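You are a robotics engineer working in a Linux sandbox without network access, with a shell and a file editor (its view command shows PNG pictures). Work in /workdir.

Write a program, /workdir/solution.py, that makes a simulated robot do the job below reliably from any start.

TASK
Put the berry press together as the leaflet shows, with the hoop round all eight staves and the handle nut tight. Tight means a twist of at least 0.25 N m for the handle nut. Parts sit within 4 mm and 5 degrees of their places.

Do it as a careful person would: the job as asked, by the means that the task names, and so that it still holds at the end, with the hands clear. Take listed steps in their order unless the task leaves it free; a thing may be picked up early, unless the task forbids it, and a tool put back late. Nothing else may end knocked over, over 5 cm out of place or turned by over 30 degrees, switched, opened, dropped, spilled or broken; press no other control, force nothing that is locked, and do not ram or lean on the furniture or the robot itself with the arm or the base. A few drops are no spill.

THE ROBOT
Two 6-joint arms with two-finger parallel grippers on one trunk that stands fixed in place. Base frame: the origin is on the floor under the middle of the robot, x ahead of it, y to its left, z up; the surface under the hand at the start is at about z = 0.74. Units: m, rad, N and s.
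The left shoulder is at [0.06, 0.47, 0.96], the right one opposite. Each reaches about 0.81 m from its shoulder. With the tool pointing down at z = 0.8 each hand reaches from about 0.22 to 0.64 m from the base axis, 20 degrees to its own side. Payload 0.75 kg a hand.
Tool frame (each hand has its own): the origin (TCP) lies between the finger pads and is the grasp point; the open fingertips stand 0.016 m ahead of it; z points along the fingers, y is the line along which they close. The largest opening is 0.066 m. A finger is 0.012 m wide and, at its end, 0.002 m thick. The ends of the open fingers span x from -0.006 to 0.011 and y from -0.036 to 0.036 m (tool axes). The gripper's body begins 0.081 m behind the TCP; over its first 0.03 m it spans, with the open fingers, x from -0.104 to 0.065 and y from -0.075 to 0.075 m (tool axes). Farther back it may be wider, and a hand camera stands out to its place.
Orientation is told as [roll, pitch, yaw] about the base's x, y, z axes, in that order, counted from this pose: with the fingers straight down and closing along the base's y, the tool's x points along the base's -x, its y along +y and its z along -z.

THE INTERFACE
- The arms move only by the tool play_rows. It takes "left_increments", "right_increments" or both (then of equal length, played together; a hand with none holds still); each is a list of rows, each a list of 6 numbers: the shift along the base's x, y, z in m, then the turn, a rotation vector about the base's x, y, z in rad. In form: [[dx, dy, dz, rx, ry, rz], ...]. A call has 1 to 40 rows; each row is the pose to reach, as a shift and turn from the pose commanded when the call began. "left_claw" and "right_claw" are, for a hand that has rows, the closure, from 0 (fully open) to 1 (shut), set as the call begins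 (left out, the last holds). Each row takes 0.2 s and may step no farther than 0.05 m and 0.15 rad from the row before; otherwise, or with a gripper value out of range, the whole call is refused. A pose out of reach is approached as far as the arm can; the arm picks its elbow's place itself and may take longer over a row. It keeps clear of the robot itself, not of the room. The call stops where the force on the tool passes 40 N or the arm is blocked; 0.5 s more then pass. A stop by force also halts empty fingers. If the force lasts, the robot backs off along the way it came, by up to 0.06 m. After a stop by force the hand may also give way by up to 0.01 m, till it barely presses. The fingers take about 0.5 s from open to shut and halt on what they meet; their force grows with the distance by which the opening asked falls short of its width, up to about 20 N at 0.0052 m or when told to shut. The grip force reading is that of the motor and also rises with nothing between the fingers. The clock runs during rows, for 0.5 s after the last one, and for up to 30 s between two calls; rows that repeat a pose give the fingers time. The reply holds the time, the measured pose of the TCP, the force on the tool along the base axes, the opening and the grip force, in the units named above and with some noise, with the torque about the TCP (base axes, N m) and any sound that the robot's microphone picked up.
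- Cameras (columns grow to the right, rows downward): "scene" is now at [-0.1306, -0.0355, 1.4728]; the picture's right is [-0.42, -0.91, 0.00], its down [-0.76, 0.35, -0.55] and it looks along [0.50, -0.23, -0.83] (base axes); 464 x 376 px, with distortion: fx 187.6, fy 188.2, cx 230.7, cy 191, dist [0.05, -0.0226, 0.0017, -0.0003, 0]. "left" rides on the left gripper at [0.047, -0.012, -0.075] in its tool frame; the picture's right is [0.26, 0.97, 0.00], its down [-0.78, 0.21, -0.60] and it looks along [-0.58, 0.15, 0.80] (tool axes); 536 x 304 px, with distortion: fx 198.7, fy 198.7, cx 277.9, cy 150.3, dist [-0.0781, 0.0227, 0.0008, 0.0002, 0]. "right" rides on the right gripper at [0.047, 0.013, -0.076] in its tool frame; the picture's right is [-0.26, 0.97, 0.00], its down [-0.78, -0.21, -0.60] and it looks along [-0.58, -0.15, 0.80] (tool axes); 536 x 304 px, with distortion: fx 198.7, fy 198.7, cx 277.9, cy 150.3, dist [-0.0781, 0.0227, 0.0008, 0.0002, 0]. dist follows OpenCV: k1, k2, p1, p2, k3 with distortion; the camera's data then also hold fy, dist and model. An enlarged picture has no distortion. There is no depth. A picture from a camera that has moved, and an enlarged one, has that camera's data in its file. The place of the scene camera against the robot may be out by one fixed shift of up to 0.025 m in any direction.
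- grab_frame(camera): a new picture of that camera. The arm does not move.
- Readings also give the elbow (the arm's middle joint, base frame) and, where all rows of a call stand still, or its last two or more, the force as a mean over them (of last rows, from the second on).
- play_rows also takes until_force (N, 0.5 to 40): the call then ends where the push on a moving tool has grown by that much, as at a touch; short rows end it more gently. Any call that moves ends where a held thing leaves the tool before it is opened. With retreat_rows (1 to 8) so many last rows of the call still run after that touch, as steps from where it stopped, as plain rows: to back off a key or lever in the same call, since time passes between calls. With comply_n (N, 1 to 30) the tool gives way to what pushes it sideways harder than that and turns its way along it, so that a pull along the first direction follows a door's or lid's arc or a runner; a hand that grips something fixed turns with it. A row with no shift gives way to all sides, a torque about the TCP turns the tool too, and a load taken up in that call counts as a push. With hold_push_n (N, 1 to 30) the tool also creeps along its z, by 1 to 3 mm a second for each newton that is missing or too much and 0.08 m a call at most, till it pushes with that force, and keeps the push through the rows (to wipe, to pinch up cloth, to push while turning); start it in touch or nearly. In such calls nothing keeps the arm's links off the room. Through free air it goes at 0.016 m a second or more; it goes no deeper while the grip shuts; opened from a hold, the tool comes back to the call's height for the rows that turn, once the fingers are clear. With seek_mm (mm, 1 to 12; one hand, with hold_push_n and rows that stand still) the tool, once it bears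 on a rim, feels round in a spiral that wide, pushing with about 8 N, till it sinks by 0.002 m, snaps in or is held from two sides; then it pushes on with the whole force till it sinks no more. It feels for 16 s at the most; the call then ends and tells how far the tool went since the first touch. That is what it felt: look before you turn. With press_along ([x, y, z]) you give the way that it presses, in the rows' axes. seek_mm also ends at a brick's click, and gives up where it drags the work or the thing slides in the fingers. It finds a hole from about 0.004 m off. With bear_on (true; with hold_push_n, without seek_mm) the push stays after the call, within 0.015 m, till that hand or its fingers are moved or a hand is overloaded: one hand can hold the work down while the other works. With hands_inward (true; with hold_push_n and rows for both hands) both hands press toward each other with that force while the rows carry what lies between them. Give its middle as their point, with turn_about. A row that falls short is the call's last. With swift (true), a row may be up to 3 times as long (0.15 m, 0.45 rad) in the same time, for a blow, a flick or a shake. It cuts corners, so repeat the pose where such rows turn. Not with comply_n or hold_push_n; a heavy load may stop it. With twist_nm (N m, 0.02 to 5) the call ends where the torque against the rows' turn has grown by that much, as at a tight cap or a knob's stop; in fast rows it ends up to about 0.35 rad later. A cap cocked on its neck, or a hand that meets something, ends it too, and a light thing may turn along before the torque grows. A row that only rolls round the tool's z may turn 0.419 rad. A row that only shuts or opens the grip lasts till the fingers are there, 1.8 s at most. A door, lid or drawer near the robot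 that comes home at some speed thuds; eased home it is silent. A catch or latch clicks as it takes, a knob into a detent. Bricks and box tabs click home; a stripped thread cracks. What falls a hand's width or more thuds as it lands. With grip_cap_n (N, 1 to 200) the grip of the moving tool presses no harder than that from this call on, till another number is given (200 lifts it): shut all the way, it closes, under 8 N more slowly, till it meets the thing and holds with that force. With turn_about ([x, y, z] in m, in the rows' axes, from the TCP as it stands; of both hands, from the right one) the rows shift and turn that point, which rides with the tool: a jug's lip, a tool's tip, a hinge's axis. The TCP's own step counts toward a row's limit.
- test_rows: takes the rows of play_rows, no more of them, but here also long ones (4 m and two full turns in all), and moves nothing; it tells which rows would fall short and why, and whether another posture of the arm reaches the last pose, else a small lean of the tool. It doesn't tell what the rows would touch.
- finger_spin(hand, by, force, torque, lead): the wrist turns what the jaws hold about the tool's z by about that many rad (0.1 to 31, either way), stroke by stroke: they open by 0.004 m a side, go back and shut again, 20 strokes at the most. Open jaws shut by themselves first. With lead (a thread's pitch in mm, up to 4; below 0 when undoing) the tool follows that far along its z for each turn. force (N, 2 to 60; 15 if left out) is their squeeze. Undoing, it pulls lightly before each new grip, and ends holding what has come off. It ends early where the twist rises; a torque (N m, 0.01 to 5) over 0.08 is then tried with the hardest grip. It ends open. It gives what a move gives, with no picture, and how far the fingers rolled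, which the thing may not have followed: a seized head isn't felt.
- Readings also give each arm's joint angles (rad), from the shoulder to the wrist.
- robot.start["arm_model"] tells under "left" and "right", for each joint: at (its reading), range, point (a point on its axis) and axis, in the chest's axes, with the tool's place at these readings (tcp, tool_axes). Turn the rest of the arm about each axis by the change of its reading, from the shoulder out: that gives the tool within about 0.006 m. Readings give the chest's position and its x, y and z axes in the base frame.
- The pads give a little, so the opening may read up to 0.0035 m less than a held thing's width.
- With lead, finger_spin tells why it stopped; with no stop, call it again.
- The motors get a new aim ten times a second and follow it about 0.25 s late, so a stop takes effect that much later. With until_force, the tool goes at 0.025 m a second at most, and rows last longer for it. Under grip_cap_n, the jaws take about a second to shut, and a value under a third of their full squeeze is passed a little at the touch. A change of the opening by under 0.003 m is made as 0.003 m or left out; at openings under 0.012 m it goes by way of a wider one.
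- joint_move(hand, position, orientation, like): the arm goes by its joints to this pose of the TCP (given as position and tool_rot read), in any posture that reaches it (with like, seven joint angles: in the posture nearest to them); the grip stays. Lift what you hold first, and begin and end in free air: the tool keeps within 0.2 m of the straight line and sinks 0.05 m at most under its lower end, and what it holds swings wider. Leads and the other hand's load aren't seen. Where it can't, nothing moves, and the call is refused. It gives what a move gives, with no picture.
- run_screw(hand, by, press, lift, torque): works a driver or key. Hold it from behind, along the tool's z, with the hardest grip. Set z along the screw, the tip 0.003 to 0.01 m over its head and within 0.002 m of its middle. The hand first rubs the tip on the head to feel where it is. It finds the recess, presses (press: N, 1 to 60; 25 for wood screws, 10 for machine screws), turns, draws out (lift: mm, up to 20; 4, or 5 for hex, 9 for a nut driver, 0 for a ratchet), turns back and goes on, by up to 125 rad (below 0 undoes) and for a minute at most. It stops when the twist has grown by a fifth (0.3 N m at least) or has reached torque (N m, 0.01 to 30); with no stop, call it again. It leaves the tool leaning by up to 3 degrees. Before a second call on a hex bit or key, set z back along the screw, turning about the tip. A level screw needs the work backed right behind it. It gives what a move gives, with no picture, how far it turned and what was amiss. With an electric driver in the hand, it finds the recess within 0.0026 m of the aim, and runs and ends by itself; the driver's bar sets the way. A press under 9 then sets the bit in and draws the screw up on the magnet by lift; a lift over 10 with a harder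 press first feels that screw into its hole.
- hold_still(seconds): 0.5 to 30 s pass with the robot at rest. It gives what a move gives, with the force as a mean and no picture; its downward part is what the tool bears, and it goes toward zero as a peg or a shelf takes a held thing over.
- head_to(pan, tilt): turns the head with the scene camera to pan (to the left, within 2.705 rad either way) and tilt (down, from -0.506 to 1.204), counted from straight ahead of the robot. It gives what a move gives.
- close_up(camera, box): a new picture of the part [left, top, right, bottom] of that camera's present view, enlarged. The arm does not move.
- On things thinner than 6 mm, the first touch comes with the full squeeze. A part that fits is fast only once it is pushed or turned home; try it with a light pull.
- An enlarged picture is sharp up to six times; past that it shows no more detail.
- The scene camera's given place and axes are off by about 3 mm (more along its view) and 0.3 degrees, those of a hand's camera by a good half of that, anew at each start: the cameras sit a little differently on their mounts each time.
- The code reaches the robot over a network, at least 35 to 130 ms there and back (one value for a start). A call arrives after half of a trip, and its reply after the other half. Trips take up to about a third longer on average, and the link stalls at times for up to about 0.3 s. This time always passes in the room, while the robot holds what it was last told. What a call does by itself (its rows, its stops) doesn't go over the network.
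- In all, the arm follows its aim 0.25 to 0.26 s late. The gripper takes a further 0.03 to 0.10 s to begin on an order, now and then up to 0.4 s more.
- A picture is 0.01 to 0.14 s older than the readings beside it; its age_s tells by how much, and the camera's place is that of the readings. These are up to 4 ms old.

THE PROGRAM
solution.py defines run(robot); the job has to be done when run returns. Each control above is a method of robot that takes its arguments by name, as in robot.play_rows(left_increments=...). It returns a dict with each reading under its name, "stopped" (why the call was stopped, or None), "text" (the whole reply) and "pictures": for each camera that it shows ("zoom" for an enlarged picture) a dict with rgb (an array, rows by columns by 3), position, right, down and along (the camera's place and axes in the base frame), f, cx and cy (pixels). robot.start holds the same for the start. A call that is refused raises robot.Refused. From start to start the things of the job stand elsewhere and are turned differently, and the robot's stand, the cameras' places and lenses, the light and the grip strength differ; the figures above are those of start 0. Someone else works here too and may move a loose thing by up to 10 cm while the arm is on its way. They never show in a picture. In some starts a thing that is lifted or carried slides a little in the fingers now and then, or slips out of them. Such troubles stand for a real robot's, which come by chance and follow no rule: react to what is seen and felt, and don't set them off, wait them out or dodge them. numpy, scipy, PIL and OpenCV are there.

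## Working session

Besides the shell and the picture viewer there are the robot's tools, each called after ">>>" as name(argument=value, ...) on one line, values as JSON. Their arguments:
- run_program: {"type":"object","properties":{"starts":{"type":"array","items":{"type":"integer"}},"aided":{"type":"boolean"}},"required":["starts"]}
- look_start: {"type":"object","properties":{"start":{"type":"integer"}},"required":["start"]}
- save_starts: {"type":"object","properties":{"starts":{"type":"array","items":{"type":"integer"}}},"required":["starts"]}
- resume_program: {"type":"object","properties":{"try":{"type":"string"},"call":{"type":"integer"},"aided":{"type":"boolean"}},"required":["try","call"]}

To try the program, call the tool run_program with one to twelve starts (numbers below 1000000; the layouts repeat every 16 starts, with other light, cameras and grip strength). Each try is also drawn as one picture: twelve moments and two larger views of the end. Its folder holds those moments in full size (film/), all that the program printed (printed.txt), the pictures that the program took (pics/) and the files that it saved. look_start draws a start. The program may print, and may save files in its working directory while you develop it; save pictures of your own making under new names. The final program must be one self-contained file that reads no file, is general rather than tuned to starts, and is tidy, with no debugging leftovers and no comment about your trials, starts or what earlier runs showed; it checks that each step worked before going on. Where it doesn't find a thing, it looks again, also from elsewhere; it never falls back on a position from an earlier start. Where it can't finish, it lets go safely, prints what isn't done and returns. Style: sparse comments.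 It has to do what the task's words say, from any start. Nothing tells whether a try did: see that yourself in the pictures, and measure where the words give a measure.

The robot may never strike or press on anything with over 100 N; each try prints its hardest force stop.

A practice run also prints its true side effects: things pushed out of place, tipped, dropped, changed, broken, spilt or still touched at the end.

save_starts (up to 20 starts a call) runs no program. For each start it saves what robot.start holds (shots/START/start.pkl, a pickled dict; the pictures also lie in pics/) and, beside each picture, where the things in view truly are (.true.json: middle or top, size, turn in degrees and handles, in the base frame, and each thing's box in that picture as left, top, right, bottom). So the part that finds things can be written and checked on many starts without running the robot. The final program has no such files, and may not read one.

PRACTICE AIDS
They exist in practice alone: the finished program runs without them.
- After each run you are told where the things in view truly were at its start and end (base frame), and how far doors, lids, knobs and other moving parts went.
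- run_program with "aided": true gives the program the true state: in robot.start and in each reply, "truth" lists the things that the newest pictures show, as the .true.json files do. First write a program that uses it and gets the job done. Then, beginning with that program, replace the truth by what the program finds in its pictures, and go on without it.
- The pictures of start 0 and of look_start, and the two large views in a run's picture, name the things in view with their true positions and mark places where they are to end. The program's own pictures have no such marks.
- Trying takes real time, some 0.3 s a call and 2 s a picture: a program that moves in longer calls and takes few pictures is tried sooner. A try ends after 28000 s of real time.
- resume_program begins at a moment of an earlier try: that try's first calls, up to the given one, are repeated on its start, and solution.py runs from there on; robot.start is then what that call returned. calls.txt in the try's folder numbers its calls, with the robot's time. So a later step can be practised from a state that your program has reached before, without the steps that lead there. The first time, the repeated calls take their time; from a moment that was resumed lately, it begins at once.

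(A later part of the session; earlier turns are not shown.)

```bash
cd /workdir; cat src/e_plan.py src/f_hand.py
```

```text
# ---------------------------------------------------------------- grasps and plans

class Grasp:
    """The tool's pose on a part: jaws close along an axis, the fingertips at a point (mm), the tool leaning to one side."""

    def __init__(self, width, axis, tip, side, lean, flip, cost=0.0, skew=0):
        z = -np.cos(lean * DEG) * Z - np.sin(lean * DEG) * side
        R = np.array([np.cross(axis * flip, z), axis * flip, z]).T
        self.T, self.width, self.cost = pose(np.array(tip) * MM - R @ TIP, R), width * MM, cost
        self.skew = skew  # how far askew (degrees) a part may stand for the jaws to square it
        self.loose = min(0.066, self.width + 8 * MM)

    def wide(self, skew=0):
        return min(0.066, self.width + (16 + abs(skew) / 2) * MM)

    def fits(self, gap):
        return -4.5 * MM < gap - self.width < 3 * MM

    def closed_on(self, T):
        """Where a part that stood at T, in the tool's frame, lies once the jaws have centred and squared it."""
        pads = T @ self.T
        return pose(pads[:3, 3] * [1, 0, 1], rot(np.cross(pads[:3, 1], Y)) @ pads[:3, :3]) @ inv(self.T)


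def grasps_on_top(width, axis, low, leans, beyond=0.0, at=0 * X, **options):
    """Grasps from above whose lowest fingertip corner lies at a given height."""
    sides = [(lean, np.cross(Z, axis) * (np.sign(lean) or 1), np.sin(abs(lean) * DEG)) for lean in leans]
    return [Grasp(width, axis, at - side * beyond * sine + Z * (low + 5.5 * sine), side, abs(lean), flip, **options)
            for lean, side, sine in sides for flip in (1, -1)[:1 + bool(lean or at.any())]]


def grasps_from_side(width, axis, height, beyond, leans, cost):
    """Grasps that also take the part when it lies."""
    side = np.cross(Z, axis)
    return [Grasp(width, axis, -side * (beyond - 5.5 * abs(np.cos(lean * DEG))) + Z * height, side, lean, flip, cost)
            for lean in leans for flip in (1, -1)]


def bearing(degrees):
    return rot(Z * degrees * DEG) @ X


ROUND, HALF = np.arange(24) * 15 * DEG, np.array([0, np.pi])
LEANS, BOTH_WAYS = (0, 12, 24, 34, 44, 54), (0, 14, -14, 28, -28, 42, -42)
GRASPS = {
    STAVE: grasps_on_top(6, X, 84, LEANS + (49, 60, 68, 76), 7, skew=40) + grasps_on_top(33, Y, 85, LEANS + (64, 74), cost=0.7)
    + [grasp for width, axis, beyond in ((37, Y, 3.5), (12, X, 10)) for height, leans in ((68, (50, 62, 76, 90)), (40, (90, 110, 130)))
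       for grasp in grasps_from_side(width, axis, height, beyond, leans, 1.0)],
    SLEEVE: grasps_on_top(34, Y, 52, LEANS + (66,)) + grasps_from_side(34, Y, 48, 9, (50, 62, 76, 90, 115), 1.5),
    DISC: grasps_on_top(44, Y, 15, LEANS),
    SPACER: grasps_on_top(54, Y, 4, LEANS) + grasps_on_top(54, Y, 8, LEANS[2:], cost=0.7),
    HEAD: grasps_on_top(36, Y, 10.5, LEANS) + grasps_on_top(56, Y, 2.5, LEANS, cost=0.5),
    RING: grasps_on_top(32, Y, 2, LEANS),
    # A finger on a lug's end and one inside hold the hoop level by its upper half; the wall alone has to be held at full depth.
    HOOP: grasps_on_top(33.5, X, 7, BOTH_WAYS, at=X * 78.75)
    + [grasp for a in (45, 90, 135) for grasp in grasps_on_top(6, bearing(a), 1.5, BOTH_WAYS[:5], at=bearing(a) * 65, cost=2)],
    NUT: grasps_on_top(34, Y, 7, LEANS) + [grasp for a in (60, 120) for grasp in grasps_on_top(35, bearing(a), 11, LEANS, cost=1.5)],
}
GRASPS = {kind: [g for g in grasps if kind.shape.distance(apply(g.T, hand_points(g.loose))).min() > MM] for kind, grasps in GRASPS.items()}
SYMMETRY = {STAVE: HALF, HOOP: HALF, NUT: HALF}
BACK = np.array([0, 0.015, 0.035, 0.06])
REGRASP = 4.0


class Site:
    """A pose of a part: on the table in one of its ways of resting, or on the press, where it slides in from a mouth."""

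    def __init__(self, T, rest=None, thing=None, skew=0, mouth=0.0, entry=0.03, cost=0.0):
        self.T, self.rest, self.thing, self.skew = T, rest, thing, skew
        self.mouth, self.entry, self.cost = mouth, entry, cost


class Move:
    def __init__(self, arm, grasp, source, turn, target):
        self.arm, self.grasp, self.source, self.turn, self.target = arm, grasp, source, turn, target


def sites_of(thing):
    skews = (0, 13, -13, 26, -26, 40, -40) if thing.kind is STAVE and thing.rest == 0 else (0,)
    return [Site(thing.T @ spin(Z, skew * DEG), thing.rest, thing, skew, cost=abs(skew) / 13 + bool(skew)) for skew in skews]


def backed(T, distance):
    return T @ pose(np.multiply.outer(-np.asarray(distance), Z))


def reach_cost(arm, T, entry, leeway=0.0):
    """The cost of working at tool poses, as far as the joints and the tool's lean go."""
    q = arm.joints(np.array([T, backed(T, BACK[-1]), pose(np.multiply.outer(entry, Z)) @ T]))
    lean = np.arccos(-T[..., 2, 2].clip(-1, 1)).clip(0, 1.1)
    return np.where(np.abs(q - q[0]).max((0, -1)) < 1.1 + leeway, arm.strain(q, leeway).max(0) + lean ** 2, np.inf)


def room_cost(arm, T, opening, terrain, least=2):
    """The same, as far as the things round about go."""
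    clear = terrain.clearance(arm.body(arm.joints(backed(T[..., None, :, :], BACK)), hand_points(opening))).min(-1)
    return np.where(clear < least, np.inf, 5 * ramp(clear, 12, 2) ** 2)


def plan(arms, kind, sources, targets, things, spots=(), later=(), doubts=()):
    """The cheapest chain of moves from a source to a target, by way of at most two spots on the table: its cost and first move.

    With things that will stand there later, the chain has to begin with a move to a spot."""
    sites, choices = [*sources, *targets, *spots], list(itertools.product(arms, GRASPS[kind]))
    turns = spin(Z, SYMMETRY.get(kind, ROUND))
    places, entries = np.array([s.T for s in sites])[:, None] @ turns, np.array([[s.entry] for s in sites])
    costs = np.full((len(sites), len(choices), len(turns)), np.inf)
    skews, own = np.array([(abs(s.skew), s.cost) for s in sites]).T
    for k, (arm, grasp) in enumerate(choices):
        able = (skews <= grasp.skew) & ((places[:, 0, 2:] @ grasp.T @ np.insert(hand_points(grasp.wide())[::7], 3, 1, 1).T).min((1, 2)) > TABLE)
        costs[able, k] = reach_cost(arm, places[able] @ grasp.T, entries[able]) + own[able, None] + grasp.cost / 2 + 1.5 * doubts.count((arm, grasp))
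    least, checked, terrains = costs.min(2), set(), {}
    a, b = len(sources), len(sources) + len(targets)
    while True:
        onward, trail, chains = least[a:b].min(0), [], []
        for _ in range(3 if spots else 1):
            total = least[:a] + onward
            site, choice = np.unravel_index(total.argmin(), total.shape)
            chain = [(site, choice)]
            for spot_for, choice_at in trail[::-1]:
                site = spot_for[choice]
                chain += [(b + site, choice), (b + site, choice := choice_at[site])]
            chains.append((total.min(), chain + [(a + least[a:b, choice].argmin(), choice)]))
            if spots:
                leaving = least[b:] + onward
                through = least[b:] + leaving.min(1)[:, None] + REGRASP
                trail.append((through.argmin(0), leaving.argmin(1)))
                onward = through.min(0)
        total, chain = min(chains[bool(later):], key=lambda c: c[0])
        if not np.isfinite(total):
            return total, None
        if checked.issuperset(chain):
            (start, choice), (end, _) = chain[:2]
            return total, Move(*choices[choice], sites[start], turns[costs[start, choice].argmin()], sites[end])
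        for site, choice in set(chain) - checked:
            (arm, grasp), thing = choices[choice], sites[site].thing
            if thing not in terrains:
                terrains[thing] = Terrain([t for t in things if t is not thing] + ([] if thing else list(later)))
            able = np.isfinite(costs[site, choice])
            opening = grasp.loose if a <= site < b else grasp.wide(sites[site].skew)
            costs[site, choice, able] += room_cost(arm, places[site, able] @ grasp.T, opening, terrains[thing])
            least[site, choice] = costs[site, choice].min()
            checked.add((site, choice))


def free_spots(kind, rests, things, area, arms):
    """Poses on the table with room round them, closer together where both arms reach."""
    terrain, edges = Terrain(things), ConvexHull(area).equations
    grid = np.mgrid[0.26:0.66:0.02, -0.8:0.5:0.02, TABLE:TABLE + 1:2].reshape(3, -1).T
    grid = grid[(grid[:, :2] @ edges[:, :2].T + edges[:, 2]).max(1) < -0.015]
    far = np.max([norm(grid - arm.shoulder) for arm in arms], axis=0)
    spots = []
    for index in rests:
        rest, period = kind.rests[index]
        shape, kept = apply(rest, kind.shape.corners) + Z * 2 * MM, np.zeros((1, 3))
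        shape = np.vstack([shape, apply(rest, kind.shape.points[::4]) + Z * 2 * MM])
        poses = pose(grid)[:, None] @ spin(Z, np.arange(0, period or 0.1, (30 if index else 20) * DEG))
        clear = np.array([terrain.clearance(apply(T, shape)) for T in poses])
        for k in np.argsort(far - 0.1 * (clear.min(1) >= 28)):
            if clear[k].max() >= 20 and norm(kept - grid[k]).min() > np.clip(0.35 * (far[k] - 0.55), 0.03, 0.1):
                kept = np.vstack([kept, grid[k]])
                spots += [Site(T @ rest, index, cost=ramp(c, 28, 14)) for T, c in zip(poses[k], clear[k]) if c >= 14]
    return spots


# ---------------------------------------------------------------- the hands and their cameras

EMPTY = 2 * MM


def camera_pose(picture):
    axes = np.array([picture[k] for k in ("right", "down", "along")]).T
    return pose(picture["position"], Rotation.from_matrix(axes).as_matrix())


def pixels_of(lens, T, points):
    local = apply(inv(T), points)
    return local[:, :2] / local[:, 2:].clip(0.01) * lens["f"] + [lens["cx"], lens["cy"]]


def close_up(robot, camera, pixels, margin):
    size = np.array(robot.start["pictures"][camera]["rgb"].shape[1::-1])
    low, high = (pixels.min(0) - margin).clip(0, size), (pixels.max(0) + margin).clip(0, size)
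    half = size / 2 * np.clip(((high - low) / size).max(), 1 / 6, 1)
    middle = ((low + high) / 2).clip(half, size - half)
    return robot.close_up(camera=camera, box=np.r_[middle - half, middle + half].clip(0).tolist())["pictures"]["zoom"]


def corners_of(things):
    return np.vstack([apply(t.T, t.kind.shape.corners) for t in things])


class Hand(Arm):
    def __init__(self, robot, name):
        super().__init__(name)
        self.robot, self.lens = robot, robot.start["pictures"][name]
        self.slack, self.tint, self.held, self.grasp = np.zeros(6), None, None, None
        self.read(robot.start)
        self.given_mount = self.mount = inv(self.forward(self.q)) @ camera_pose(self.lens)

    def read(self, reply):
        turn = Rotation.from_euler("xyz", reply[self.name + "_tool_rot"]).as_matrix()
        self.q = self.inverse(pose(reply[self.name + "_position"], turn @ DOWN))
        self.gap, self.reply = reply[self.name + "_finger_gap"], reply

    @property
    def tool(self):
        return self.tool_at(self.q)

    @property
    def load(self):
        return Thing(self.held.kind, self.tool @ self.held.T)

    @property
    def foot(self):
        return self.held.T[:3, 3]

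    @property
    def fingers(self):
        return [Thing(kind, self.tool @ pose(Y * side * self.gap / 2)) for kind, side in zip(FINGERS, (1, -1))]

    @property
    def limbs(self):
        return self.fingers + [Thing(GRIPPER, self.tool), Thing(FOREARM, pose(self.shift) @ self.links(self.q + self.bias)[0])]

    def play(self, path, opening=None, **options):
        """Follows postures, one a row, aiming past them by the joints' play; tells why it stopped, if it did."""
        start, slack, aims = self.q, self.slack, [self.q + self.slack]
        for before, goal in itertools.pairwise([start, *path]):
            slack = slack + np.clip(3 * (goal - before), np.minimum(0, -0.9 * PLAY - slack), np.maximum(0, 0.9 * PLAY - slack))
            for n in itertools.count(2):
                T = self.forward(between := np.linspace(aims[-1], goal + slack, n))
                if (norm(offset(T[1:], T[:-1]).reshape(-1, 2, 3)) < [0.048, 0.145]).all():
                    break
            aims += list(between[1:])
        if len(aims) > 41 or np.min(path, axis=0)[2] < 0.33:
            raise Trouble(f"the {self.name} arm cannot reach there")
        if opening is not None:
            options[self.name + "_claw"] = float(np.clip(1 - opening / 0.066, 0, 1))
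        rows = offset(self.forward(np.array(aims[1:])), self.forward(aims[0]))
        self.read(self.robot.play_rows(**{self.name + "_increments": rows.tolist()}, **options))
        moved = self.q - start
        if np.abs(path[-1] - start).max() > 0.06:
            self.slack = slack
        else:
            self.slack = np.clip(aims[-1] - self.q, -1.3 * PLAY, 1.3 * PLAY)
            self.slack += 0.6 * ramp(np.abs(moved), 0.0015, 0.006) * (np.sign(moved) * PLAY - self.slack)
        if self.reply["stopped"]:
            self.slack = np.zeros(6)
        return self.reply["stopped"]

    def follow(self, path, opening=None):
        path = np.vstack([path, path[-1:]])
        for part in np.array_split(path, len(path) // 28 + 1):
            if self.play(part, opening):
                raise Trouble(f"the {self.name} arm was stopped on its way: {self.reply['stopped']}")
            if norm(offset(self.tool, self.tool_at(part[-1]))[:3]) > 0.04:
                raise Trouble(f"the {self.name} arm fell short")

    def slide(self, T, speed=0.05, **options):
        """Moves the tool in a straight line."""
        step = offset(T, self.tool)
        n = min(30, int(max(norm(step[:3]) / speed / 0.2, norm(step[3:]) / 0.1)) + 1)
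        return self.play(self.joints(nudged(self.tool, np.outer(np.arange(1, n + 1) / n, step))), **options)

    def miss(self, T, point):
        return (apply(self.tool, point) - apply(T, point))[0]

    def servo(self, T, point=TIP, within=(0.7, 0.7, 1.0), **options):
        """Corrects the tool until a point that rides with it lies within so many mm of its place."""
        for _ in range(5):
            if norm(self.miss(T, point) / within) < MM and norm(offset(self.tool, T)[3:]) < 0.9 * DEG:
                return
            if self.play([self.joints(T)], **options):
                return

    def feel(self, T, point, force, speed=0.025):
        """Goes toward a pose until it is there or is held back; tells how far the point still has to go."""
        way = unit(-self.miss(T, point))

        def left():
            return -self.miss(T, point) @ way

        for _ in range(25):
            before = left()
            if not self.slide(T, speed, until_force=force) and left() < 4 * MM or left() < 2 * MM:
                break
            if before - left() < 4 * MM:
                before = left()  # friction can pass for a touch, so a short plain push decides
                self.slide(pose(-way * max(0, before - 3.5 * MM)) @ T)
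                if before - left() < 1.5 * MM or left() < 2 * MM:
                    break
        return left()

    def grip(self, opening):
        self.play([self.q] * 3, opening)

    def take(self, T, grasp):
        """Feels its way to a pose and shuts the fingers there."""
        if self.feel(T, TIP, 8) > 4 * MM:
            raise Trouble("the fingers met something on their way")
        self.servo(T, within=(1, 1, 1.2))
        self.grip(0)
        if not grasp.fits(self.gap):
            raise Trouble("the fingers missed their grip")
        self.grasp = grasp

    def lower(self, aim, beyond, force):
        """Lowers the load until it bears on something; tells how far above its aim it is."""
        self.feel(raised(aim, -beyond), self.foot, force)
        return self.miss(aim, self.foot)[2]

    def let_go(self):
        thing, self.held = self.held and self.load, None
        self.grip(self.grasp.loose)
        self.slide(backed(self.tool, BACK[-1]))
        return thing

    def withdraw(self):
        """Loosens the fingers and backs them away from whatever they are near."""
        self.grip(min(0.066, self.gap + 6 * MM))
        for away in (backed(self.tool, 0.04), raised(self.tool, 0.04)):
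            if np.isfinite(self.strain(self.joints(away), 0.15)):
                return self.slide(away)

    def look(self, points, margin=14):
        picture = close_up(self.robot, self.name, pixels_of(self.lens, self.tool @ self.mount, points), margin)
        self.q = self.inverse(camera_pose(picture) @ inv(self.given_mount))
        view = View(picture["rgb"], self.tool @ self.mount, picture["f"], (picture["cx"], picture["cy"]), self.fingers, self.tint)
        self.tint = view.tint if self.tint is None else self.tint
        return view


class Head:
    """The scene camera, turned to the table."""

    def __init__(self, robot):
        robot.head_to(pan=-0.2, tilt=0.92)
        self.robot, self.lens = robot, robot.grab_frame(camera="scene")["pictures"]["scene"]
        self.correction, self.tint = np.eye(4), None

    def overview(self, blockers):
        grid = np.mgrid[ZONE[0, 0]:ZONE[1, 0]:20j, ZONE[0, 1]:ZONE[1, 1]:40j, TABLE:TABLE + 0.06:2j].reshape(3, -1).T
        pixels = pixels_of(self.lens, camera_pose(self.lens), grid)
        tile = np.array(self.lens["rgb"].shape[1::-1]) / 5.9
        cells, counts = np.unique((pixels - pixels.min(0)) // tile, axis=0, return_counts=True)
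        boxes = [pixels] + [pixels.min(0) + tile * [cell, cell + 1] for cell in cells[counts > 12]]
        pictures = [close_up(self.robot, "scene", corners, 4) for corners in boxes]
        rgb, f, centre = mosaic(pictures)
        view = View(rgb, self.correction @ camera_pose(pictures[0]), f, centre, blockers)
        self.tint = view.tint
        return view

    def look(self, points, blockers, margin=6):
        picture = close_up(self.robot, "scene", pixels_of(self.lens, self.correction @ camera_pose(self.lens), points), margin)
        return View(picture["rgb"], self.correction @ camera_pose(picture), picture["f"], (picture["cx"], picture["cy"]), blockers, self.tint)


class Calibration:
    """Finds the arms' joint errors, the cameras' mounts and the scene's shift from sightings of the base."""

    SPREAD = np.r_[np.array([20, 20, 8]) * MM, 0.5 * DEG, np.tile(np.r_[[2.5 * DEG] * 6, [1.5 * MM] * 3, [0.2 * DEG] * 3], 2)]

    def __init__(self, hands, base):
        self.hands, self.surveyed, self.x = hands, base, np.zeros(len(self.SPREAD))
        self.sightings = {hand: [] for hand in hands}

    def add(self, hand, view, fit, base):
        noise = inv(fit.info + prior(50, 10)) + inv(prior(0.4, 0.12, view.T, fit.pivot))
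        middle = inv(base) @ pose(fit.pivot)
        self.sightings[hand].append((hand.q, inv(view.T) @ fit.motion @ pose(fit.pivot), middle, np.linalg.cholesky(inv(noise)).T))
        self.x = least_squares(self.misfit, self.x, loss="soft_l1", f_scale=2.5, max_nfev=12).x
        self.misfit(self.x)

    def misfit(self, x):
        errors = x * self.SPREAD
        self.base, misfits = self.surveyed @ spin(Z, errors[3]), [x]
        for hand, own in zip(self.hands, errors[4:].reshape(2, 12)):
            hand.shift, hand.bias, hand.mount = errors[:3], own[:6], nudged(hand.given_mount, own[6:])
            if self.sightings[hand]:
                q, seen, middle, weight = map(np.array, zip(*self.sightings[hand]))
                misfits.append((weight @ offset(hand.tool_at(q) @ hand.mount @ seen, self.base @ middle)[..., None]).ravel())
        return np.concatenate(misfits)


def sight_base(view, base, others):
    """Fits the base in a view whose own pose may be far out; gives the fit and the pose it started from."""
    red = cv2.morphologyEx((view.colour("red") > 0.5).astype(np.uint8), cv2.MORPH_CLOSE, np.ones((5, 5)))
    labels = cv2.connectedComponents(red)[1]
    if not labels.any():
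        return None, base
    patch = ndimage.binary_fill_holes(labels == np.bincount(labels[labels > 0]).argmax())
    tries, random = [], np.random.default_rng(0)
    for k in range(12):
        T = base @ pose(R=rot(random.normal(0, [2.5, 2.5, 4]) * DEG * (k > 0)))
        for _ in range(3 * (k != 1)):
            shown = view.mask([Thing(BASE, T)]) > view.mask(view.blockers + others)
            if shown.any():
                middle = T[:3, 3] + Z * 0.04
                pixel = view.project(middle) + (np.argwhere(patch).mean(0) - np.argwhere(shown).mean(0))[::-1]
                depth = view.f / view.scale(middle) * np.clip(shown.sum() / patch.sum(), 0.8, 1.25) ** 0.5
                T = pose(apply(view.T, np.r_[(pixel - view.centre) / view.f, 1] * depth)[0] - middle) @ T
        for reaches in ((7, 5, 3.5, 2.5, 1.5), (3, 2, 1.3, 0.8)):
            start, fit = T, Fit([view], press_at(T), prior(10, 4), reaches, others=others)
            T = fit.motion @ T
        tries.append((fit, start))
        if fit.support > 0.8:
            break
    return max(tries, key=lambda t: t[0].support)


def lookouts(hand, target, distances, terrain, floor):
    """Postures from which a hand's camera has a point in clear view."""
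    random = np.random.default_rng(0)
    n, to = 1500, target - hand.shoulder
    R = (spin(Z, np.arctan2(to[1], to[0]) + random.uniform(-1.2, 1.2, n)) @ spin(Y, random.uniform(-1.2, 0.2, n))
         @ pose(R=DOWN) @ spin(Z, random.uniform(-2.5, 2.5, n)))
    ahead = hand.mount[:3, 3] + np.outer(random.uniform(*distances, n), unit(np.array([-0.3, -5 * hand.mount[1, 3], 1])))
    q = hand.joints(pose(target) @ R @ pose(-ahead))
    q = q[hand.strain(q) < 1.5]
    points = hand.body(q, hand_points(0.066)[::3])
    roomy = np.min([terrain.clearance(points + shift * 0.03) for shift in (X, Y, -Y)], axis=0) >= 20
    return q[roomy & (points[..., 2].min(1) > floor)]
```

```bash
cd /workdir; cat src/g_job.py
```

```text
# ---------------------------------------------------------------- the job

FLOOR, POCKET_TOP, NUT_HOME, SCREW_TOP = 36, 56, 194, 210
PITCH, KNOBS = 2 * MM, np.array([39, 0, 14.3]) * MM
TIGHT = 0.72  # N m as read at the wrist, whose friction accounts for up to half of it
STACK = [(SLEEVE, 70), (DISC, 28), (SPACER, 18), (SPACER, 18), (HEAD, 16), (RING, 8)]
ROUND_SEARCH = [(0, 0), (0, 0), (3, 0), (-3, 0), (0, 3), (0, -3), (4, 4), (-4, 4), (-4, -4), (4, -4)]
SEARCH = {STAVE: [(0, 0), (0, 2), (0, -2), (2, 0), (-2, 0), (0, 4), (0, -4), (2, 2), (-2, -2), (2, -2), (-2, 2), (0, 0)]}
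ELBOW_ROOM = Kind("room for a hand", Shape([drum(90, 0, 1)], step=0.05))


def leaflet_steps(base):
    """The leaflet's steps, each a kind and its seats."""

    def seat(z, mouth, top, yaw=0, out=0):
        return Site(base @ spin(Z, yaw * DEG) @ pose(np.array([out, 0, z]) * MM), mouth=(mouth - z) * MM, entry=(top + 20 - z) * MM)

    levels = FLOOR + np.cumsum([0] + [height for _, height in STACK[:-1]])
    stack = [(kind, [seat(z, SCREW_TOP, SCREW_TOP)]) for (kind, _), z in zip(STACK, levels)]
    staves = [(STAVE, [seat(FLOOR, POCKET_TOP, POCKET_TOP, yaw, 58) for yaw in yaws]) for yaws in ((90, 45, 0, 315), (135, 180, 225, 270))]
    hoop = (HOOP, [seat(FLOOR + 95, FLOOR + 100, SCREW_TOP, 90)])
    return stack[:1] + staves + [hoop] + stack[1:] + [(NUT, [seat(SCREW_TOP - 4, SCREW_TOP, SCREW_TOP)])]


class Job:
    def __init__(self, robot):
        self.robot, self.head = robot, Head(robot)
        self.hands = [Hand(robot, name) for name in ("left", "right")]
        self.press, self.fixed, self.loose, self.placed = [], [], [], []
        self.area, self.steps, self.doubts = np.zeros((0, 2)), [], []
        self.early_moves, self.tight = 6, False

    @property
    def things(self):
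        return self.press + self.fixed + self.placed + self.loose

    @property
    def limbs(self):
        return [limb for hand in self.hands for limb in hand.limbs]

    # ------------------------------------------------------------ moving

    def travel(self, hand, goal, opening=None):
        self.park(*(other for other in self.hands if other is not hand))
        self.drive(hand, goal, opening)

    def drive(self, hand, goal, opening=None):
        carried = hand_points(max(hand.gap, opening or 0))
        if hand.held:
            carried = np.vstack([carried, apply(hand.held.T, hand.held.kind.shape.points[::2])])
        hand.follow(route(hand, hand.q, goal, carried, Terrain(self.things)), opening)

    def park(self, *hands):
        for hand in hands:
            if np.abs(hand.q - hand.park).max() > 0.1:
                self.drive(hand, hand.park)

    # ------------------------------------------------------------ looking

    def get_bearings(self):
        """Finds the base, the leaflet and the parts, then has each hand look at the base from all round."""
        self.park(*self.hands)
        for _ in range(3):
            view = self.head.overview(self.limbs)
            seen = find_base(view)
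            if seen is not None:
                break
        else:
            raise Trouble("the press's base is not to be seen")
        base = pose(np.r_[seen[:2, 3], TABLE], rot(Z * heading(seen)))
        self.head.correction = base @ inv(seen)
        view.T = self.head.correction @ view.T
        self.press = press_at(base)
        self.fixed = [thing for thing in [find_leaflet(view, base)] if thing]
        self.note(discover(view, (RACK, PEG) + PARTS, self.things))
        self.calibration = Calibration(self.hands, base)
        for hand in self.hands:
            self.calibrate(hand)
        self.press = press_at(self.calibration.base)
        self.steps = leaflet_steps(self.calibration.base)
        self.search(PARTS)

    def calibrate(self, hand):
        base = self.press[0]
        options = lookouts(hand, base.centre + Z * 0.03, (0.22, 0.45), Terrain(self.things), TABLE + 0.2)
        visited, good = [hand.q], 0
        while good < 7:
            if len(visited) > 14 or not len(options):
                raise Trouble(f"the {hand.name} hand cannot make out the base")
            apart = norm((options[:, None] - np.array(visited)) * [2, 2, 1.5, 1.2, 1.2, 0.7]).min(1)
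            visited.append(options[(apart * np.exp(-0.08 * norm(options - hand.q))).argmax()])
            self.travel(hand, visited[-1])
            hand.grip(0.066)
            view = hand.look(corners_of(self.press), 20 if good else 60)
            fit, start = sight_base(view, base.T, self.loose if good > 2 else [])
            if fit and fit.support > 0.68 and fit.seen > 200:
                self.calibration.add(hand, view, fit, start)
                good += 1

    def note(self, found):
        self.fixed += [t for t in found if t.kind not in PARTS]
        self.loose += [t for t in found if t.kind in PARTS]
        corners = corners_of(self.loose + self.press)[:, :2]
        self.area = np.vstack([self.area, corners, corners * [0, 1] + [0.24, 0]])

    def refit(self, view, thing, reaches):
        """Updates a loose thing from a view that bears it out; gives what the view shows."""
        seen = settle(view, thing, [t for t in self.things if t is not thing], reaches, prior([6, 6, 2], [0.5, 0.5, 10]))
        if seen.score > 0.55 and seen.shown > 0.3:
            thing.T, thing.rise = seen.T, seen.rise
        return seen

    def survey(self):
        self.park(*self.hands)
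        view = self.head.overview(self.limbs)
        for thing in list(self.loose):
            seen = self.refit(view, thing, (3, 2, 1.3, 0.8))
            if seen.score < 0.55 and seen.shown > 0.4:
                self.loose.remove(thing)
        self.note(discover(view, PARTS, self.things))

    def missing(self, kinds):
        return [kind for kind in kinds if sum(t.kind is kind for t in self.loose + self.placed) < kind.count]

    def search(self, kinds):
        """Looks over the table with the hands' cameras until all parts of these kinds are known."""
        for y, x in itertools.product((0.3, 0.05, -0.2, -0.5, -0.8), (0.33, 0.58)):
            if not self.missing(kinds):
                return
            hand, target = self.hands[y < 0], np.array([x, y, TABLE])
            options = lookouts(hand, target, (0.3, 0.45), Terrain(self.things), TABLE + 0.22)
            if len(options):
                steep = (hand.tool_at(options) @ hand.mount)[:, 2, 3] - 0.03 * norm(options - hand.q)
                self.travel(hand, options[steep.argmax()], 0.066)
                self.note(discover(hand.look(target + drum(0.2, 0, 0.08)), self.missing(PARTS), self.things))

    def sight_press(self, view, others=()):
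        """The correction that takes the press to where a view has it."""
        belief = prior(1.2, 0.3, view.T, self.press[0].centre)
        fit = Fit([view], self.press + self.placed, belief, (3, 2, 1.3, 0.8), others=self.loose + list(others))
        return fit.motion if fit.support > 0.5 and fit.seen > 40 else np.eye(4)

    def local_fix(self, hand):
        return self.sight_press(hand.look(corners_of(self.press)), [hand.load] if hand.held else [])

    def scene_of_press(self, others=()):
        view = self.head.look(corners_of(self.press + list(others)), self.limbs)
        view.T = inv(self.sight_press(view, others)) @ view.T
        return view

    def see_load(self, hand, *views):
        """Sees how the part lies in the fingers, allowing for a slip only where the pictures demand it."""
        views = [hand.look(corners_of([hand.load]), 18), *views]
        load, pads = hand.load, hand.tool @ pose(TIP / 2)

        def fitted(T, *stages):
            for reaches, shift, turn in stages:
                belief = prior(shift, turn, pads, apply(T, load.kind.shape.centre)[0])
                fit = Fit(views, [Thing(load.kind, T)], belief, reaches, others=self.press + self.placed)
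                T = fit.motion @ T
            return fit.support, T

        support, T = fitted(load.T, ((2.5, 1.5, 1, 0.8), [1.2, 0.7, 1.2], [0.6, 0.5, 0.8]))
        for turn in (0, 8, -8, 18, -18, 30, -30):
            if support > (0.78 if turn else 0.88):
                break
            start = pads @ spin(Y, turn * DEG) @ inv(pads) @ load.T
            slipped = fitted(start, ((6, 4, 2.5), [4, 1, 4], [1.5, 6, 2]), ((2, 1.3, 0.8), [3, 1, 3], [1, 3, 1.5]))
            if slipped[0] > support + 0.07:
                support, T = slipped
        if support > 0.45:
            hand.held.T = inv(hand.tool) @ T
        return support

    def check_load(self, hand, *views):
        name = hand.held.kind.name
        if hand.gap < EMPTY:
            raise Trouble(f"the {name} slipped out of the fingers")
        if not hand.grasp.fits(hand.gap) or self.see_load(hand, *views) <= 0.45:
            raise Trouble(f"the {name} does not lie in the fingers as it should")

    # ------------------------------------------------------------ picking and placing

    def pick(self, move):
        hand, grasp, thing, skew = move.arm, move.grasp, move.source.thing, move.source.skew
        turn, opening = spin(Z, skew * DEG) @ move.turn, grasp.wide(skew)
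        on_part = turn @ grasp.T
        self.travel(hand, hand.joints(backed(thing.T @ on_part, BACK[-1])), opening)
        hand.servo(backed(thing.T @ on_part, BACK[-1]), within=(3, 3, 3))
        view = hand.look(np.vstack([corners_of([thing]), thing.centre + circle(0.07, 0, 8)]))
        if self.refit(view, thing, (7, 5, 3, 2, 1.3, 0.8)).score < 0.55:
            self.loose.remove(thing)
            raise Trouble(f"the {thing.kind.name} is not where it was")
        for other in self.loose:
            if other is not thing and norm(other.centre - thing.centre) < 0.15:
                self.refit(view, other, (4, 2.5, 1.5, 1))
        terrain = Terrain([t for t in self.things if t is not thing])
        if not np.isfinite(room_cost(hand, thing.T @ on_part, opening, terrain)):
            raise Trouble(f"there is no room for the fingers at the {thing.kind.name}")
        near = backed(raised(thing.T, thing.rise) @ on_part, 0.025)
        hand.slide(near)
        hand.servo(near, within=(1.5, 1.5, 3))
        if self.refit(hand.look(corners_of([thing])), thing, (3, 2, 1.3, 0.8)).score < 0.3:
            raise Trouble(f"the {thing.kind.name} has been moved")
        T = raised(thing.T, thing.rise)
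        hand.take(T @ on_part, grasp)
        self.loose.remove(thing)
        hand.held = Thing(thing.kind, grasp.closed_on(inv(hand.tool) @ T @ turn))
        hand.slide(raised(hand.tool, move.source.entry))
        self.check_load(hand)

    def best_turn(self, hand, sites):
        """Of the poses that the load may have at these sites, the easiest one to give it as it lies in the fingers."""
        places = np.array([site.T for site in sites])[:, None] @ spin(Z, SYMMETRY.get(hand.held.kind, ROUND))
        tools, terrain = places @ inv(hand.held.T), Terrain(self.things)
        costs = reach_cost(hand, tools, sites[0].entry, 0.12) + [[site.cost] for site in sites]
        best, least = None, np.inf
        for k in zip(*np.unravel_index(np.argsort(costs, axis=None), costs.shape)):
            if costs[k] >= least:
                break
            if (cost := costs[k] + room_cost(hand, tools[k], hand.grasp.loose, terrain, 0.5)) < least:
                best, least = k, cost
        if best is None:
            raise Trouble(f"the {hand.held.kind.name} cannot be set down as it is held")
        return sites[best[0]], places[best]

    def carry(self, hand, site):
        """Brings the load over a site; gives the pose it is to have there."""
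        for _ in range(4):
            place, held = self.best_turn(hand, [site])[1], hand.held.T
            self.travel(hand, hand.joints(raised(place @ inv(held), site.entry)))
            self.check_load(hand)
            if norm(offset(hand.held.T, held)[3:]) < 4 * DEG:
                return place
        raise Trouble(f"the {hand.held.kind.name} keeps turning in the fingers")

    def put_down(self, hand, site):
        aim = self.carry(hand, site) @ inv(hand.held.T)
        hand.slide(raised(aim, 0.009))
        hand.servo(raised(aim, 0.007), hand.foot, (2, 2, 2))
        if hand.lower(aim, 0.008, 5) > 6 * MM:
            raise Trouble("something is in the way on the table")
        thing = hand.let_go()
        self.loose.append(laid(thing.kind, thing.T, site.rest))

    def insert(self, hand, site):
        """Tries the load at the mouth of its seat, a little to one side each time it is held up, then lowers it home."""
        seat, kind = self.carry(hand, site), hand.held.kind
        for attempt, aside in enumerate(SEARCH.get(kind, ROUND_SEARCH)):
            hand.slide(raised(seat @ inv(hand.held.T), site.mouth + 0.008))
            if attempt % 4 == 0:
                local = self.local_fix(hand)
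            self.check_load(hand)
            aim = local @ seat @ pose(np.r_[aside, 0] * MM) @ inv(hand.held.T)
            hand.servo(raised(aim, site.mouth + 0.0035), hand.foot, (0.7, 0.7, 1.8))
            if kind is NUT or hand.feel(raised(aim, site.mouth - 0.013), hand.foot, 6, 0.012) < 4.5 * MM:
                if hand.lower(local @ seat @ inv(hand.held.T), 0.005, 8) < (2.5 if kind is NUT else 3.5) * MM:
                    self.see_load(hand)
                    if (hand.load.T - local @ seat)[2, 3] < 5 * MM:
                        hand.let_go()
                        return Thing(kind, seat)
        hand.slide(raised(seat @ inv(hand.held.T), site.entry))
        raise Trouble(f"the {kind.name} does not go in")

    def put_on_hoop(self, hand, site):
        """Sets the hoop over the tips of the staves, from where it slides down onto their shoulders."""
        seat = self.carry(hand, site)
        hand.slide(raised(seat @ inv(hand.held.T), site.mouth + 0.012))
        local, view = self.local_fix(hand), self.scene_of_press([hand.load])
        view.T = local @ view.T
        self.check_load(hand, view)
        aim = local @ seat @ inv(hand.held.T)
        hand.servo(raised(aim, site.mouth + 0.004), hand.foot, (0.7, 0.7, 1.8))
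        hand.slide(aim, 0.015)
        hand.servo(aim, hand.foot)
        hand.let_go()
        return Thing(HOOP, raised(seat, -15 * MM))

    # ------------------------------------------------------------ the nut

    def find_nut(self):
        """The nut's pose on the screw, and how far it still has to go down."""
        self.park(*self.hands)
        self.placed = [t for t in self.placed if t.kind is not NUT]
        home = raised(self.press[0].T, NUT_HOME * MM)
        view, tries = self.scene_of_press([Thing(NUT, raised(home, 6 * MM))]), []
        for height, yaw in itertools.product((1, 6, 11), ROUND[:12]):
            T = raised(home, height * MM) @ spin(Z, yaw)
            fit = Fit([view], [Thing(NUT, T)], prior([0.4, 0.4, 5], [0.3, 0.3, 10]), (4, 2.5, 1.5, 1, 0.7), others=self.press + self.placed)
            tries.append((fit.support, fit.motion @ T))
        support, T = max(tries, key=lambda t: t[0])
        self.nut_support = support
        if support < 0.45:
            raise Trouble("the handle nut is not to be seen on the screw")
        gap = (T - home)[2, 3]
        self.placed.append(Thing(NUT, pose(home[:3, 3] + Z * gap, rot(Z * heading(T)))))
        return self.placed[-1].T, gap

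    def crank(self, nut, angle):
        """Runs the nut down by pushing one of its knobs round with the shut fingertips."""
        turned = np.r_[np.arange(0, angle + 75 * DEG, 12 * DEG), angle + 75 * DEG, angle + 55 * DEG]
        tips = (nut @ spin(Z, np.pi / 2 - turned) @ np.r_[KNOBS, 1])[:, :3] - np.outer(turned / (2 * np.pi) * PITCH, Z)
        terrain, options = Terrain(self.fixed), []
        for hand, lean, flip in itertools.product(self.hands, LEANS, (1, -1)):
            inward = unit((hand.shoulder - nut[:3, 3]) * [1, 1, 0])
            tools = pose(tips) @ backed(Grasp(0, np.cross(Z, inward), 0 * X, inward, lean, flip).T, -0.01)
            lap = tools[:30:3]
            options.append(((reach_cost(hand, lap, 0.04) + room_cost(hand, lap, 0, terrain)).max() + lean / 30, hand, tools))
        cost, hand, tools = min(options, key=lambda option: option[0])
        if not np.isfinite(cost):
            raise Trouble("the handle is out of reach")
        self.travel(hand, hand.joints(raised(tools[0], 0.045)), 0)
        hand.servo(raised(tools[0], 0.025), within=(2, 2, 3))
        if hand.feel(tools[0], TIP, 8) > 4 * MM:
            raise Trouble("the fingers met something at the handle")
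        hand.follow(hand.joints(tools[1:]))
        hand.slide(raised(hand.tool, 0.04))

    def twist(self, nut):
        """Turns the nut by its hub as far as one grip allows; tells whether it came tight."""
        turned = np.arange(57) * 6 * DEG
        helix = pose(np.outer(-turned / (2 * np.pi) * PITCH, Z)) @ spin(Z, -turned)
        terrain, options = Terrain(self.fixed), []
        for hand, grasp, half in itertools.product(self.hands, GRASPS[NUT], HALF):
            tools = nut @ spin(Z, half) @ helix @ grasp.T
            costs = reach_cost(hand, tools, 0.0)
            smooth = np.r_[True, np.abs(np.diff(hand.joints(tools), axis=0)).max(1) < 0.3]
            n = np.cumprod(smooth & (costs < 9)).sum()
            if n > 7 and np.isfinite(room_cost(hand, tools[:n:4], grasp.wide(), terrain)).all():
                options.append((costs[:n].mean() + grasp.cost - 2 * np.log(n), hand, grasp, tools[:n]))
        if not options:
            self.crank(nut, 45 * DEG)
            return False
        _, hand, grasp, tools = min(options, key=lambda option: option[0])
        self.travel(hand, hand.joints(backed(tools[0], BACK[-1])), grasp.wide())
        hand.slide(backed(tools[0], 0.025))
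        tools = self.local_fix(hand) @ tools
        hand.servo(backed(tools[0], 0.025), within=(1.5, 1.5, 3))
        hand.take(tools[0], grasp)
        path, torque = hand.joints(tools @ inv(tools[0]) @ hand.tool)[1:], 0.0
        while len(path) and torque < TIGHT:
            stopped = hand.play(path[:20], twist_nm=float(np.clip(TIGHT - torque, 0.15, 0.5)))
            torque = hand.reply[hand.name + "_torque"][2]
            path = path[norm(path - hand.q).argmin() + 1 if stopped else 20:]
        hand.let_go()
        return torque >= TIGHT

    def tighten(self):
        nut, gap = self.find_nut()
        if gap > 2 * MM:
            self.crank(nut, (gap - MM) / PITCH * 2 * np.pi)
        else:
            self.tight = self.twist(nut)

    # ------------------------------------------------------------ deciding    # ------------------------------------------------------------ deciding

    def difficulty(self, kind, sites, things):
        return plan(self.hands, kind, sites, sites, things)[0] / 2

    def built_before(self, kind):
        """The parts still to be fitted that may stand on the press by the time one of this kind has its turn."""
        last = max(k for k, step in enumerate(self.steps) if step[0] is kind and step[1])
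        return [Thing(k, seat.T) for k, seats in self.steps[:last + (kind is STAVE)] for seat in seats]

    def seats_for(self, kind):
        """The seats to fill next: the hardest one first, where its neighbours would get in the way."""
        seats = next(seats for k, seats in self.steps if k is kind and seats)
        if kind is NUT:
            return [Site(seats[0].T @ turn, mouth=seats[0].mouth, entry=seats[0].entry) for turn in spin(Z, ROUND[:12])]
        if len(seats) > 1:
            built = self.press + self.placed
            costs = [self.difficulty(kind, [seat], built + [Thing(kind, s.T) for s in seats if s is not seat]) for seat in seats]
            if max(costs) > 2.5:
                return [seats[np.argmax(costs)]]
        return list(seats)

    def best_move(self, candidates, seats, things):
        kind, sources = candidates[0].kind, [site for thing in candidates for site in sites_of(thing)]
        cost, move = plan(self.hands, kind, sources, seats, things, doubts=self.doubts)
        if cost > REGRASP + 1.5:
            spots = free_spots(kind, {0} | {t.rest for t in candidates if t.rest}, things, self.area, self.hands)
            cost, move = plan(self.hands, kind, sources, seats, things, spots, doubts=self.doubts)
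        return cost, move

    def aside(self, thing, avoid=()):
        """A move to a spot from which the thing can be fetched when its turn comes."""
        kind = thing.kind
        later = self.built_before(kind) + [Thing(ELBOW_ROOM, pose(t.centre * [1, 1, 0] + Z * TABLE)) for t in avoid]
        spots = free_spots(kind, {0, thing.rest or 0}, self.things + later, self.area, self.hands)
        if spots:
            seats = [Site(seat.T, entry=seat.entry) for k, seats in self.steps if k is kind for seat in seats] if kind is STAVE else self.seats_for(kind)
            return plan(self.hands, kind, sites_of(thing), seats, self.things, spots, later, self.doubts)[1]

    def clearing_move(self, candidates):
        """A move that takes away a part that keeps the hands from one of these."""
        def freed(pair):
            return self.difficulty(pair[0].kind, sites_of(pair[0]), [t for t in self.things if t is not pair[1]]), norm(pair[0].centre - pair[1].centre)

        pairs = [(t, o) for t in candidates for o in self.loose if o is not t and norm(o.centre - t.centre) < 0.2]
        for thing, other in sorted(pairs, key=freed)[:4]:
            move = self.aside(other, [thing])
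            if move:
                return move

    def early_move(self):
        """A move that fetches a part while the press does not yet bar the way to it."""
        for thing in self.loose:
            sites, fixed = sites_of(thing), self.press + self.fixed + self.placed
            later = self.difficulty(thing.kind, sites, fixed + self.built_before(thing.kind))
            if later > 6 and self.difficulty(thing.kind, sites, fixed) < later - 3:
                move = self.aside(thing) or self.clearing_move([thing])
                if move:
                    return move

    def next_move(self, kind):
        candidates, seats = [t for t in self.loose if t.kind is kind], self.seats_for(kind)
        if not candidates:
            raise Trouble(f"no {kind.name} is to be seen")
        cost, move = self.best_move(candidates, seats, self.things)
        if cost > 16:
            clear = [t for t in self.things if t not in self.loose]
            if self.best_move(candidates, seats, clear)[0] < cost - 4:
                move = self.clearing_move(candidates) or move
        if move is None:
            raise Trouble(f"no {kind.name} is within reach")
        move.cost = cost
        return move

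    # ------------------------------------------------------------ going on

    def advance(self):
        """Makes the next move of the leaflet's first step that is not yet done."""
        kind, seats = next((step for step in self.steps if step[1]), (None, None))
        if kind is None:
            return self.tighten()
        if not any(t.kind is kind for t in self.loose):
            self.search([kind])
        move = self.early_move() if kind is STAVE and self.early_moves else None
        self.early_moves = self.early_moves - 1 if move else self.early_moves * (kind is not STAVE)
        move = move or self.next_move(kind)
        self.doubts.append((move.arm, move.grasp))
        self.pick(move)
        if move.target.rest is not None:
            self.put_down(move.arm, move.target)
        else:
            self.placed.append((self.put_on_hoop if kind is HOOP else self.insert)(move.arm, move.target))
            seats.remove(move.target if move.target in seats else seats[0])
        self.doubts.pop()

    def put_back(self, hand):
        """Sets the load down on a free spot by feel."""
        kind = hand.held.kind
        spots = free_spots(kind, range(len(kind.rests)), self.things, self.area, [hand])
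        if not spots:
            raise Trouble("there is no room on the table")
        aim = self.best_turn(hand, spots)[1] @ inv(hand.held.T)
        self.travel(hand, hand.joints(raised(aim, 0.04)))
        hand.lower(aim, 0.008, 5)
        hand.let_go()

    def free_hands(self):
        reply = self.robot.hold_still(seconds=0.5)
        for hand in self.hands:
            hand.read(reply)
            if hand.held and hand.gap > EMPTY:
                self.put_back(hand)
            elif np.abs(hand.q - hand.park).max() > 0.1:
                hand.held = None
                hand.withdraw()
        self.park(*self.hands)

    def undone(self):
        if not self.steps:
            return ["nothing has been fitted"]
        return [f"{len(seats)} x {kind.name} not fitted" for kind, seats in self.steps if seats] + ["the handle nut is not tight"] * (not self.tight)


def run(robot):
    job, setbacks, tidy = Job(robot), [], True
    for _ in range(120):
        try:
            if not tidy:
                job.free_hands()
                if job.steps:
                    job.survey()
                tidy = True
            if job.tight or len(setbacks) > 20:
                break
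            job.advance() if job.steps else job.get_bearings()
        except (Trouble, robot.Refused) as setback:
            setbacks.append(setback)
            tidy = False
            if len(setbacks) > 24:
                break
    try:
        job.free_hands()
    except (Trouble, robot.Refused) as setback:
        print(f"The hands could not be taken clear: {setback}.")
    if job.undone():
        print(f"Not done: {'; '.join(job.undone())}." + (f" Last setback: {setbacks[-1]}." if setbacks else ""))
    else:
        print("The press is together and its handle nut is tight.")
```

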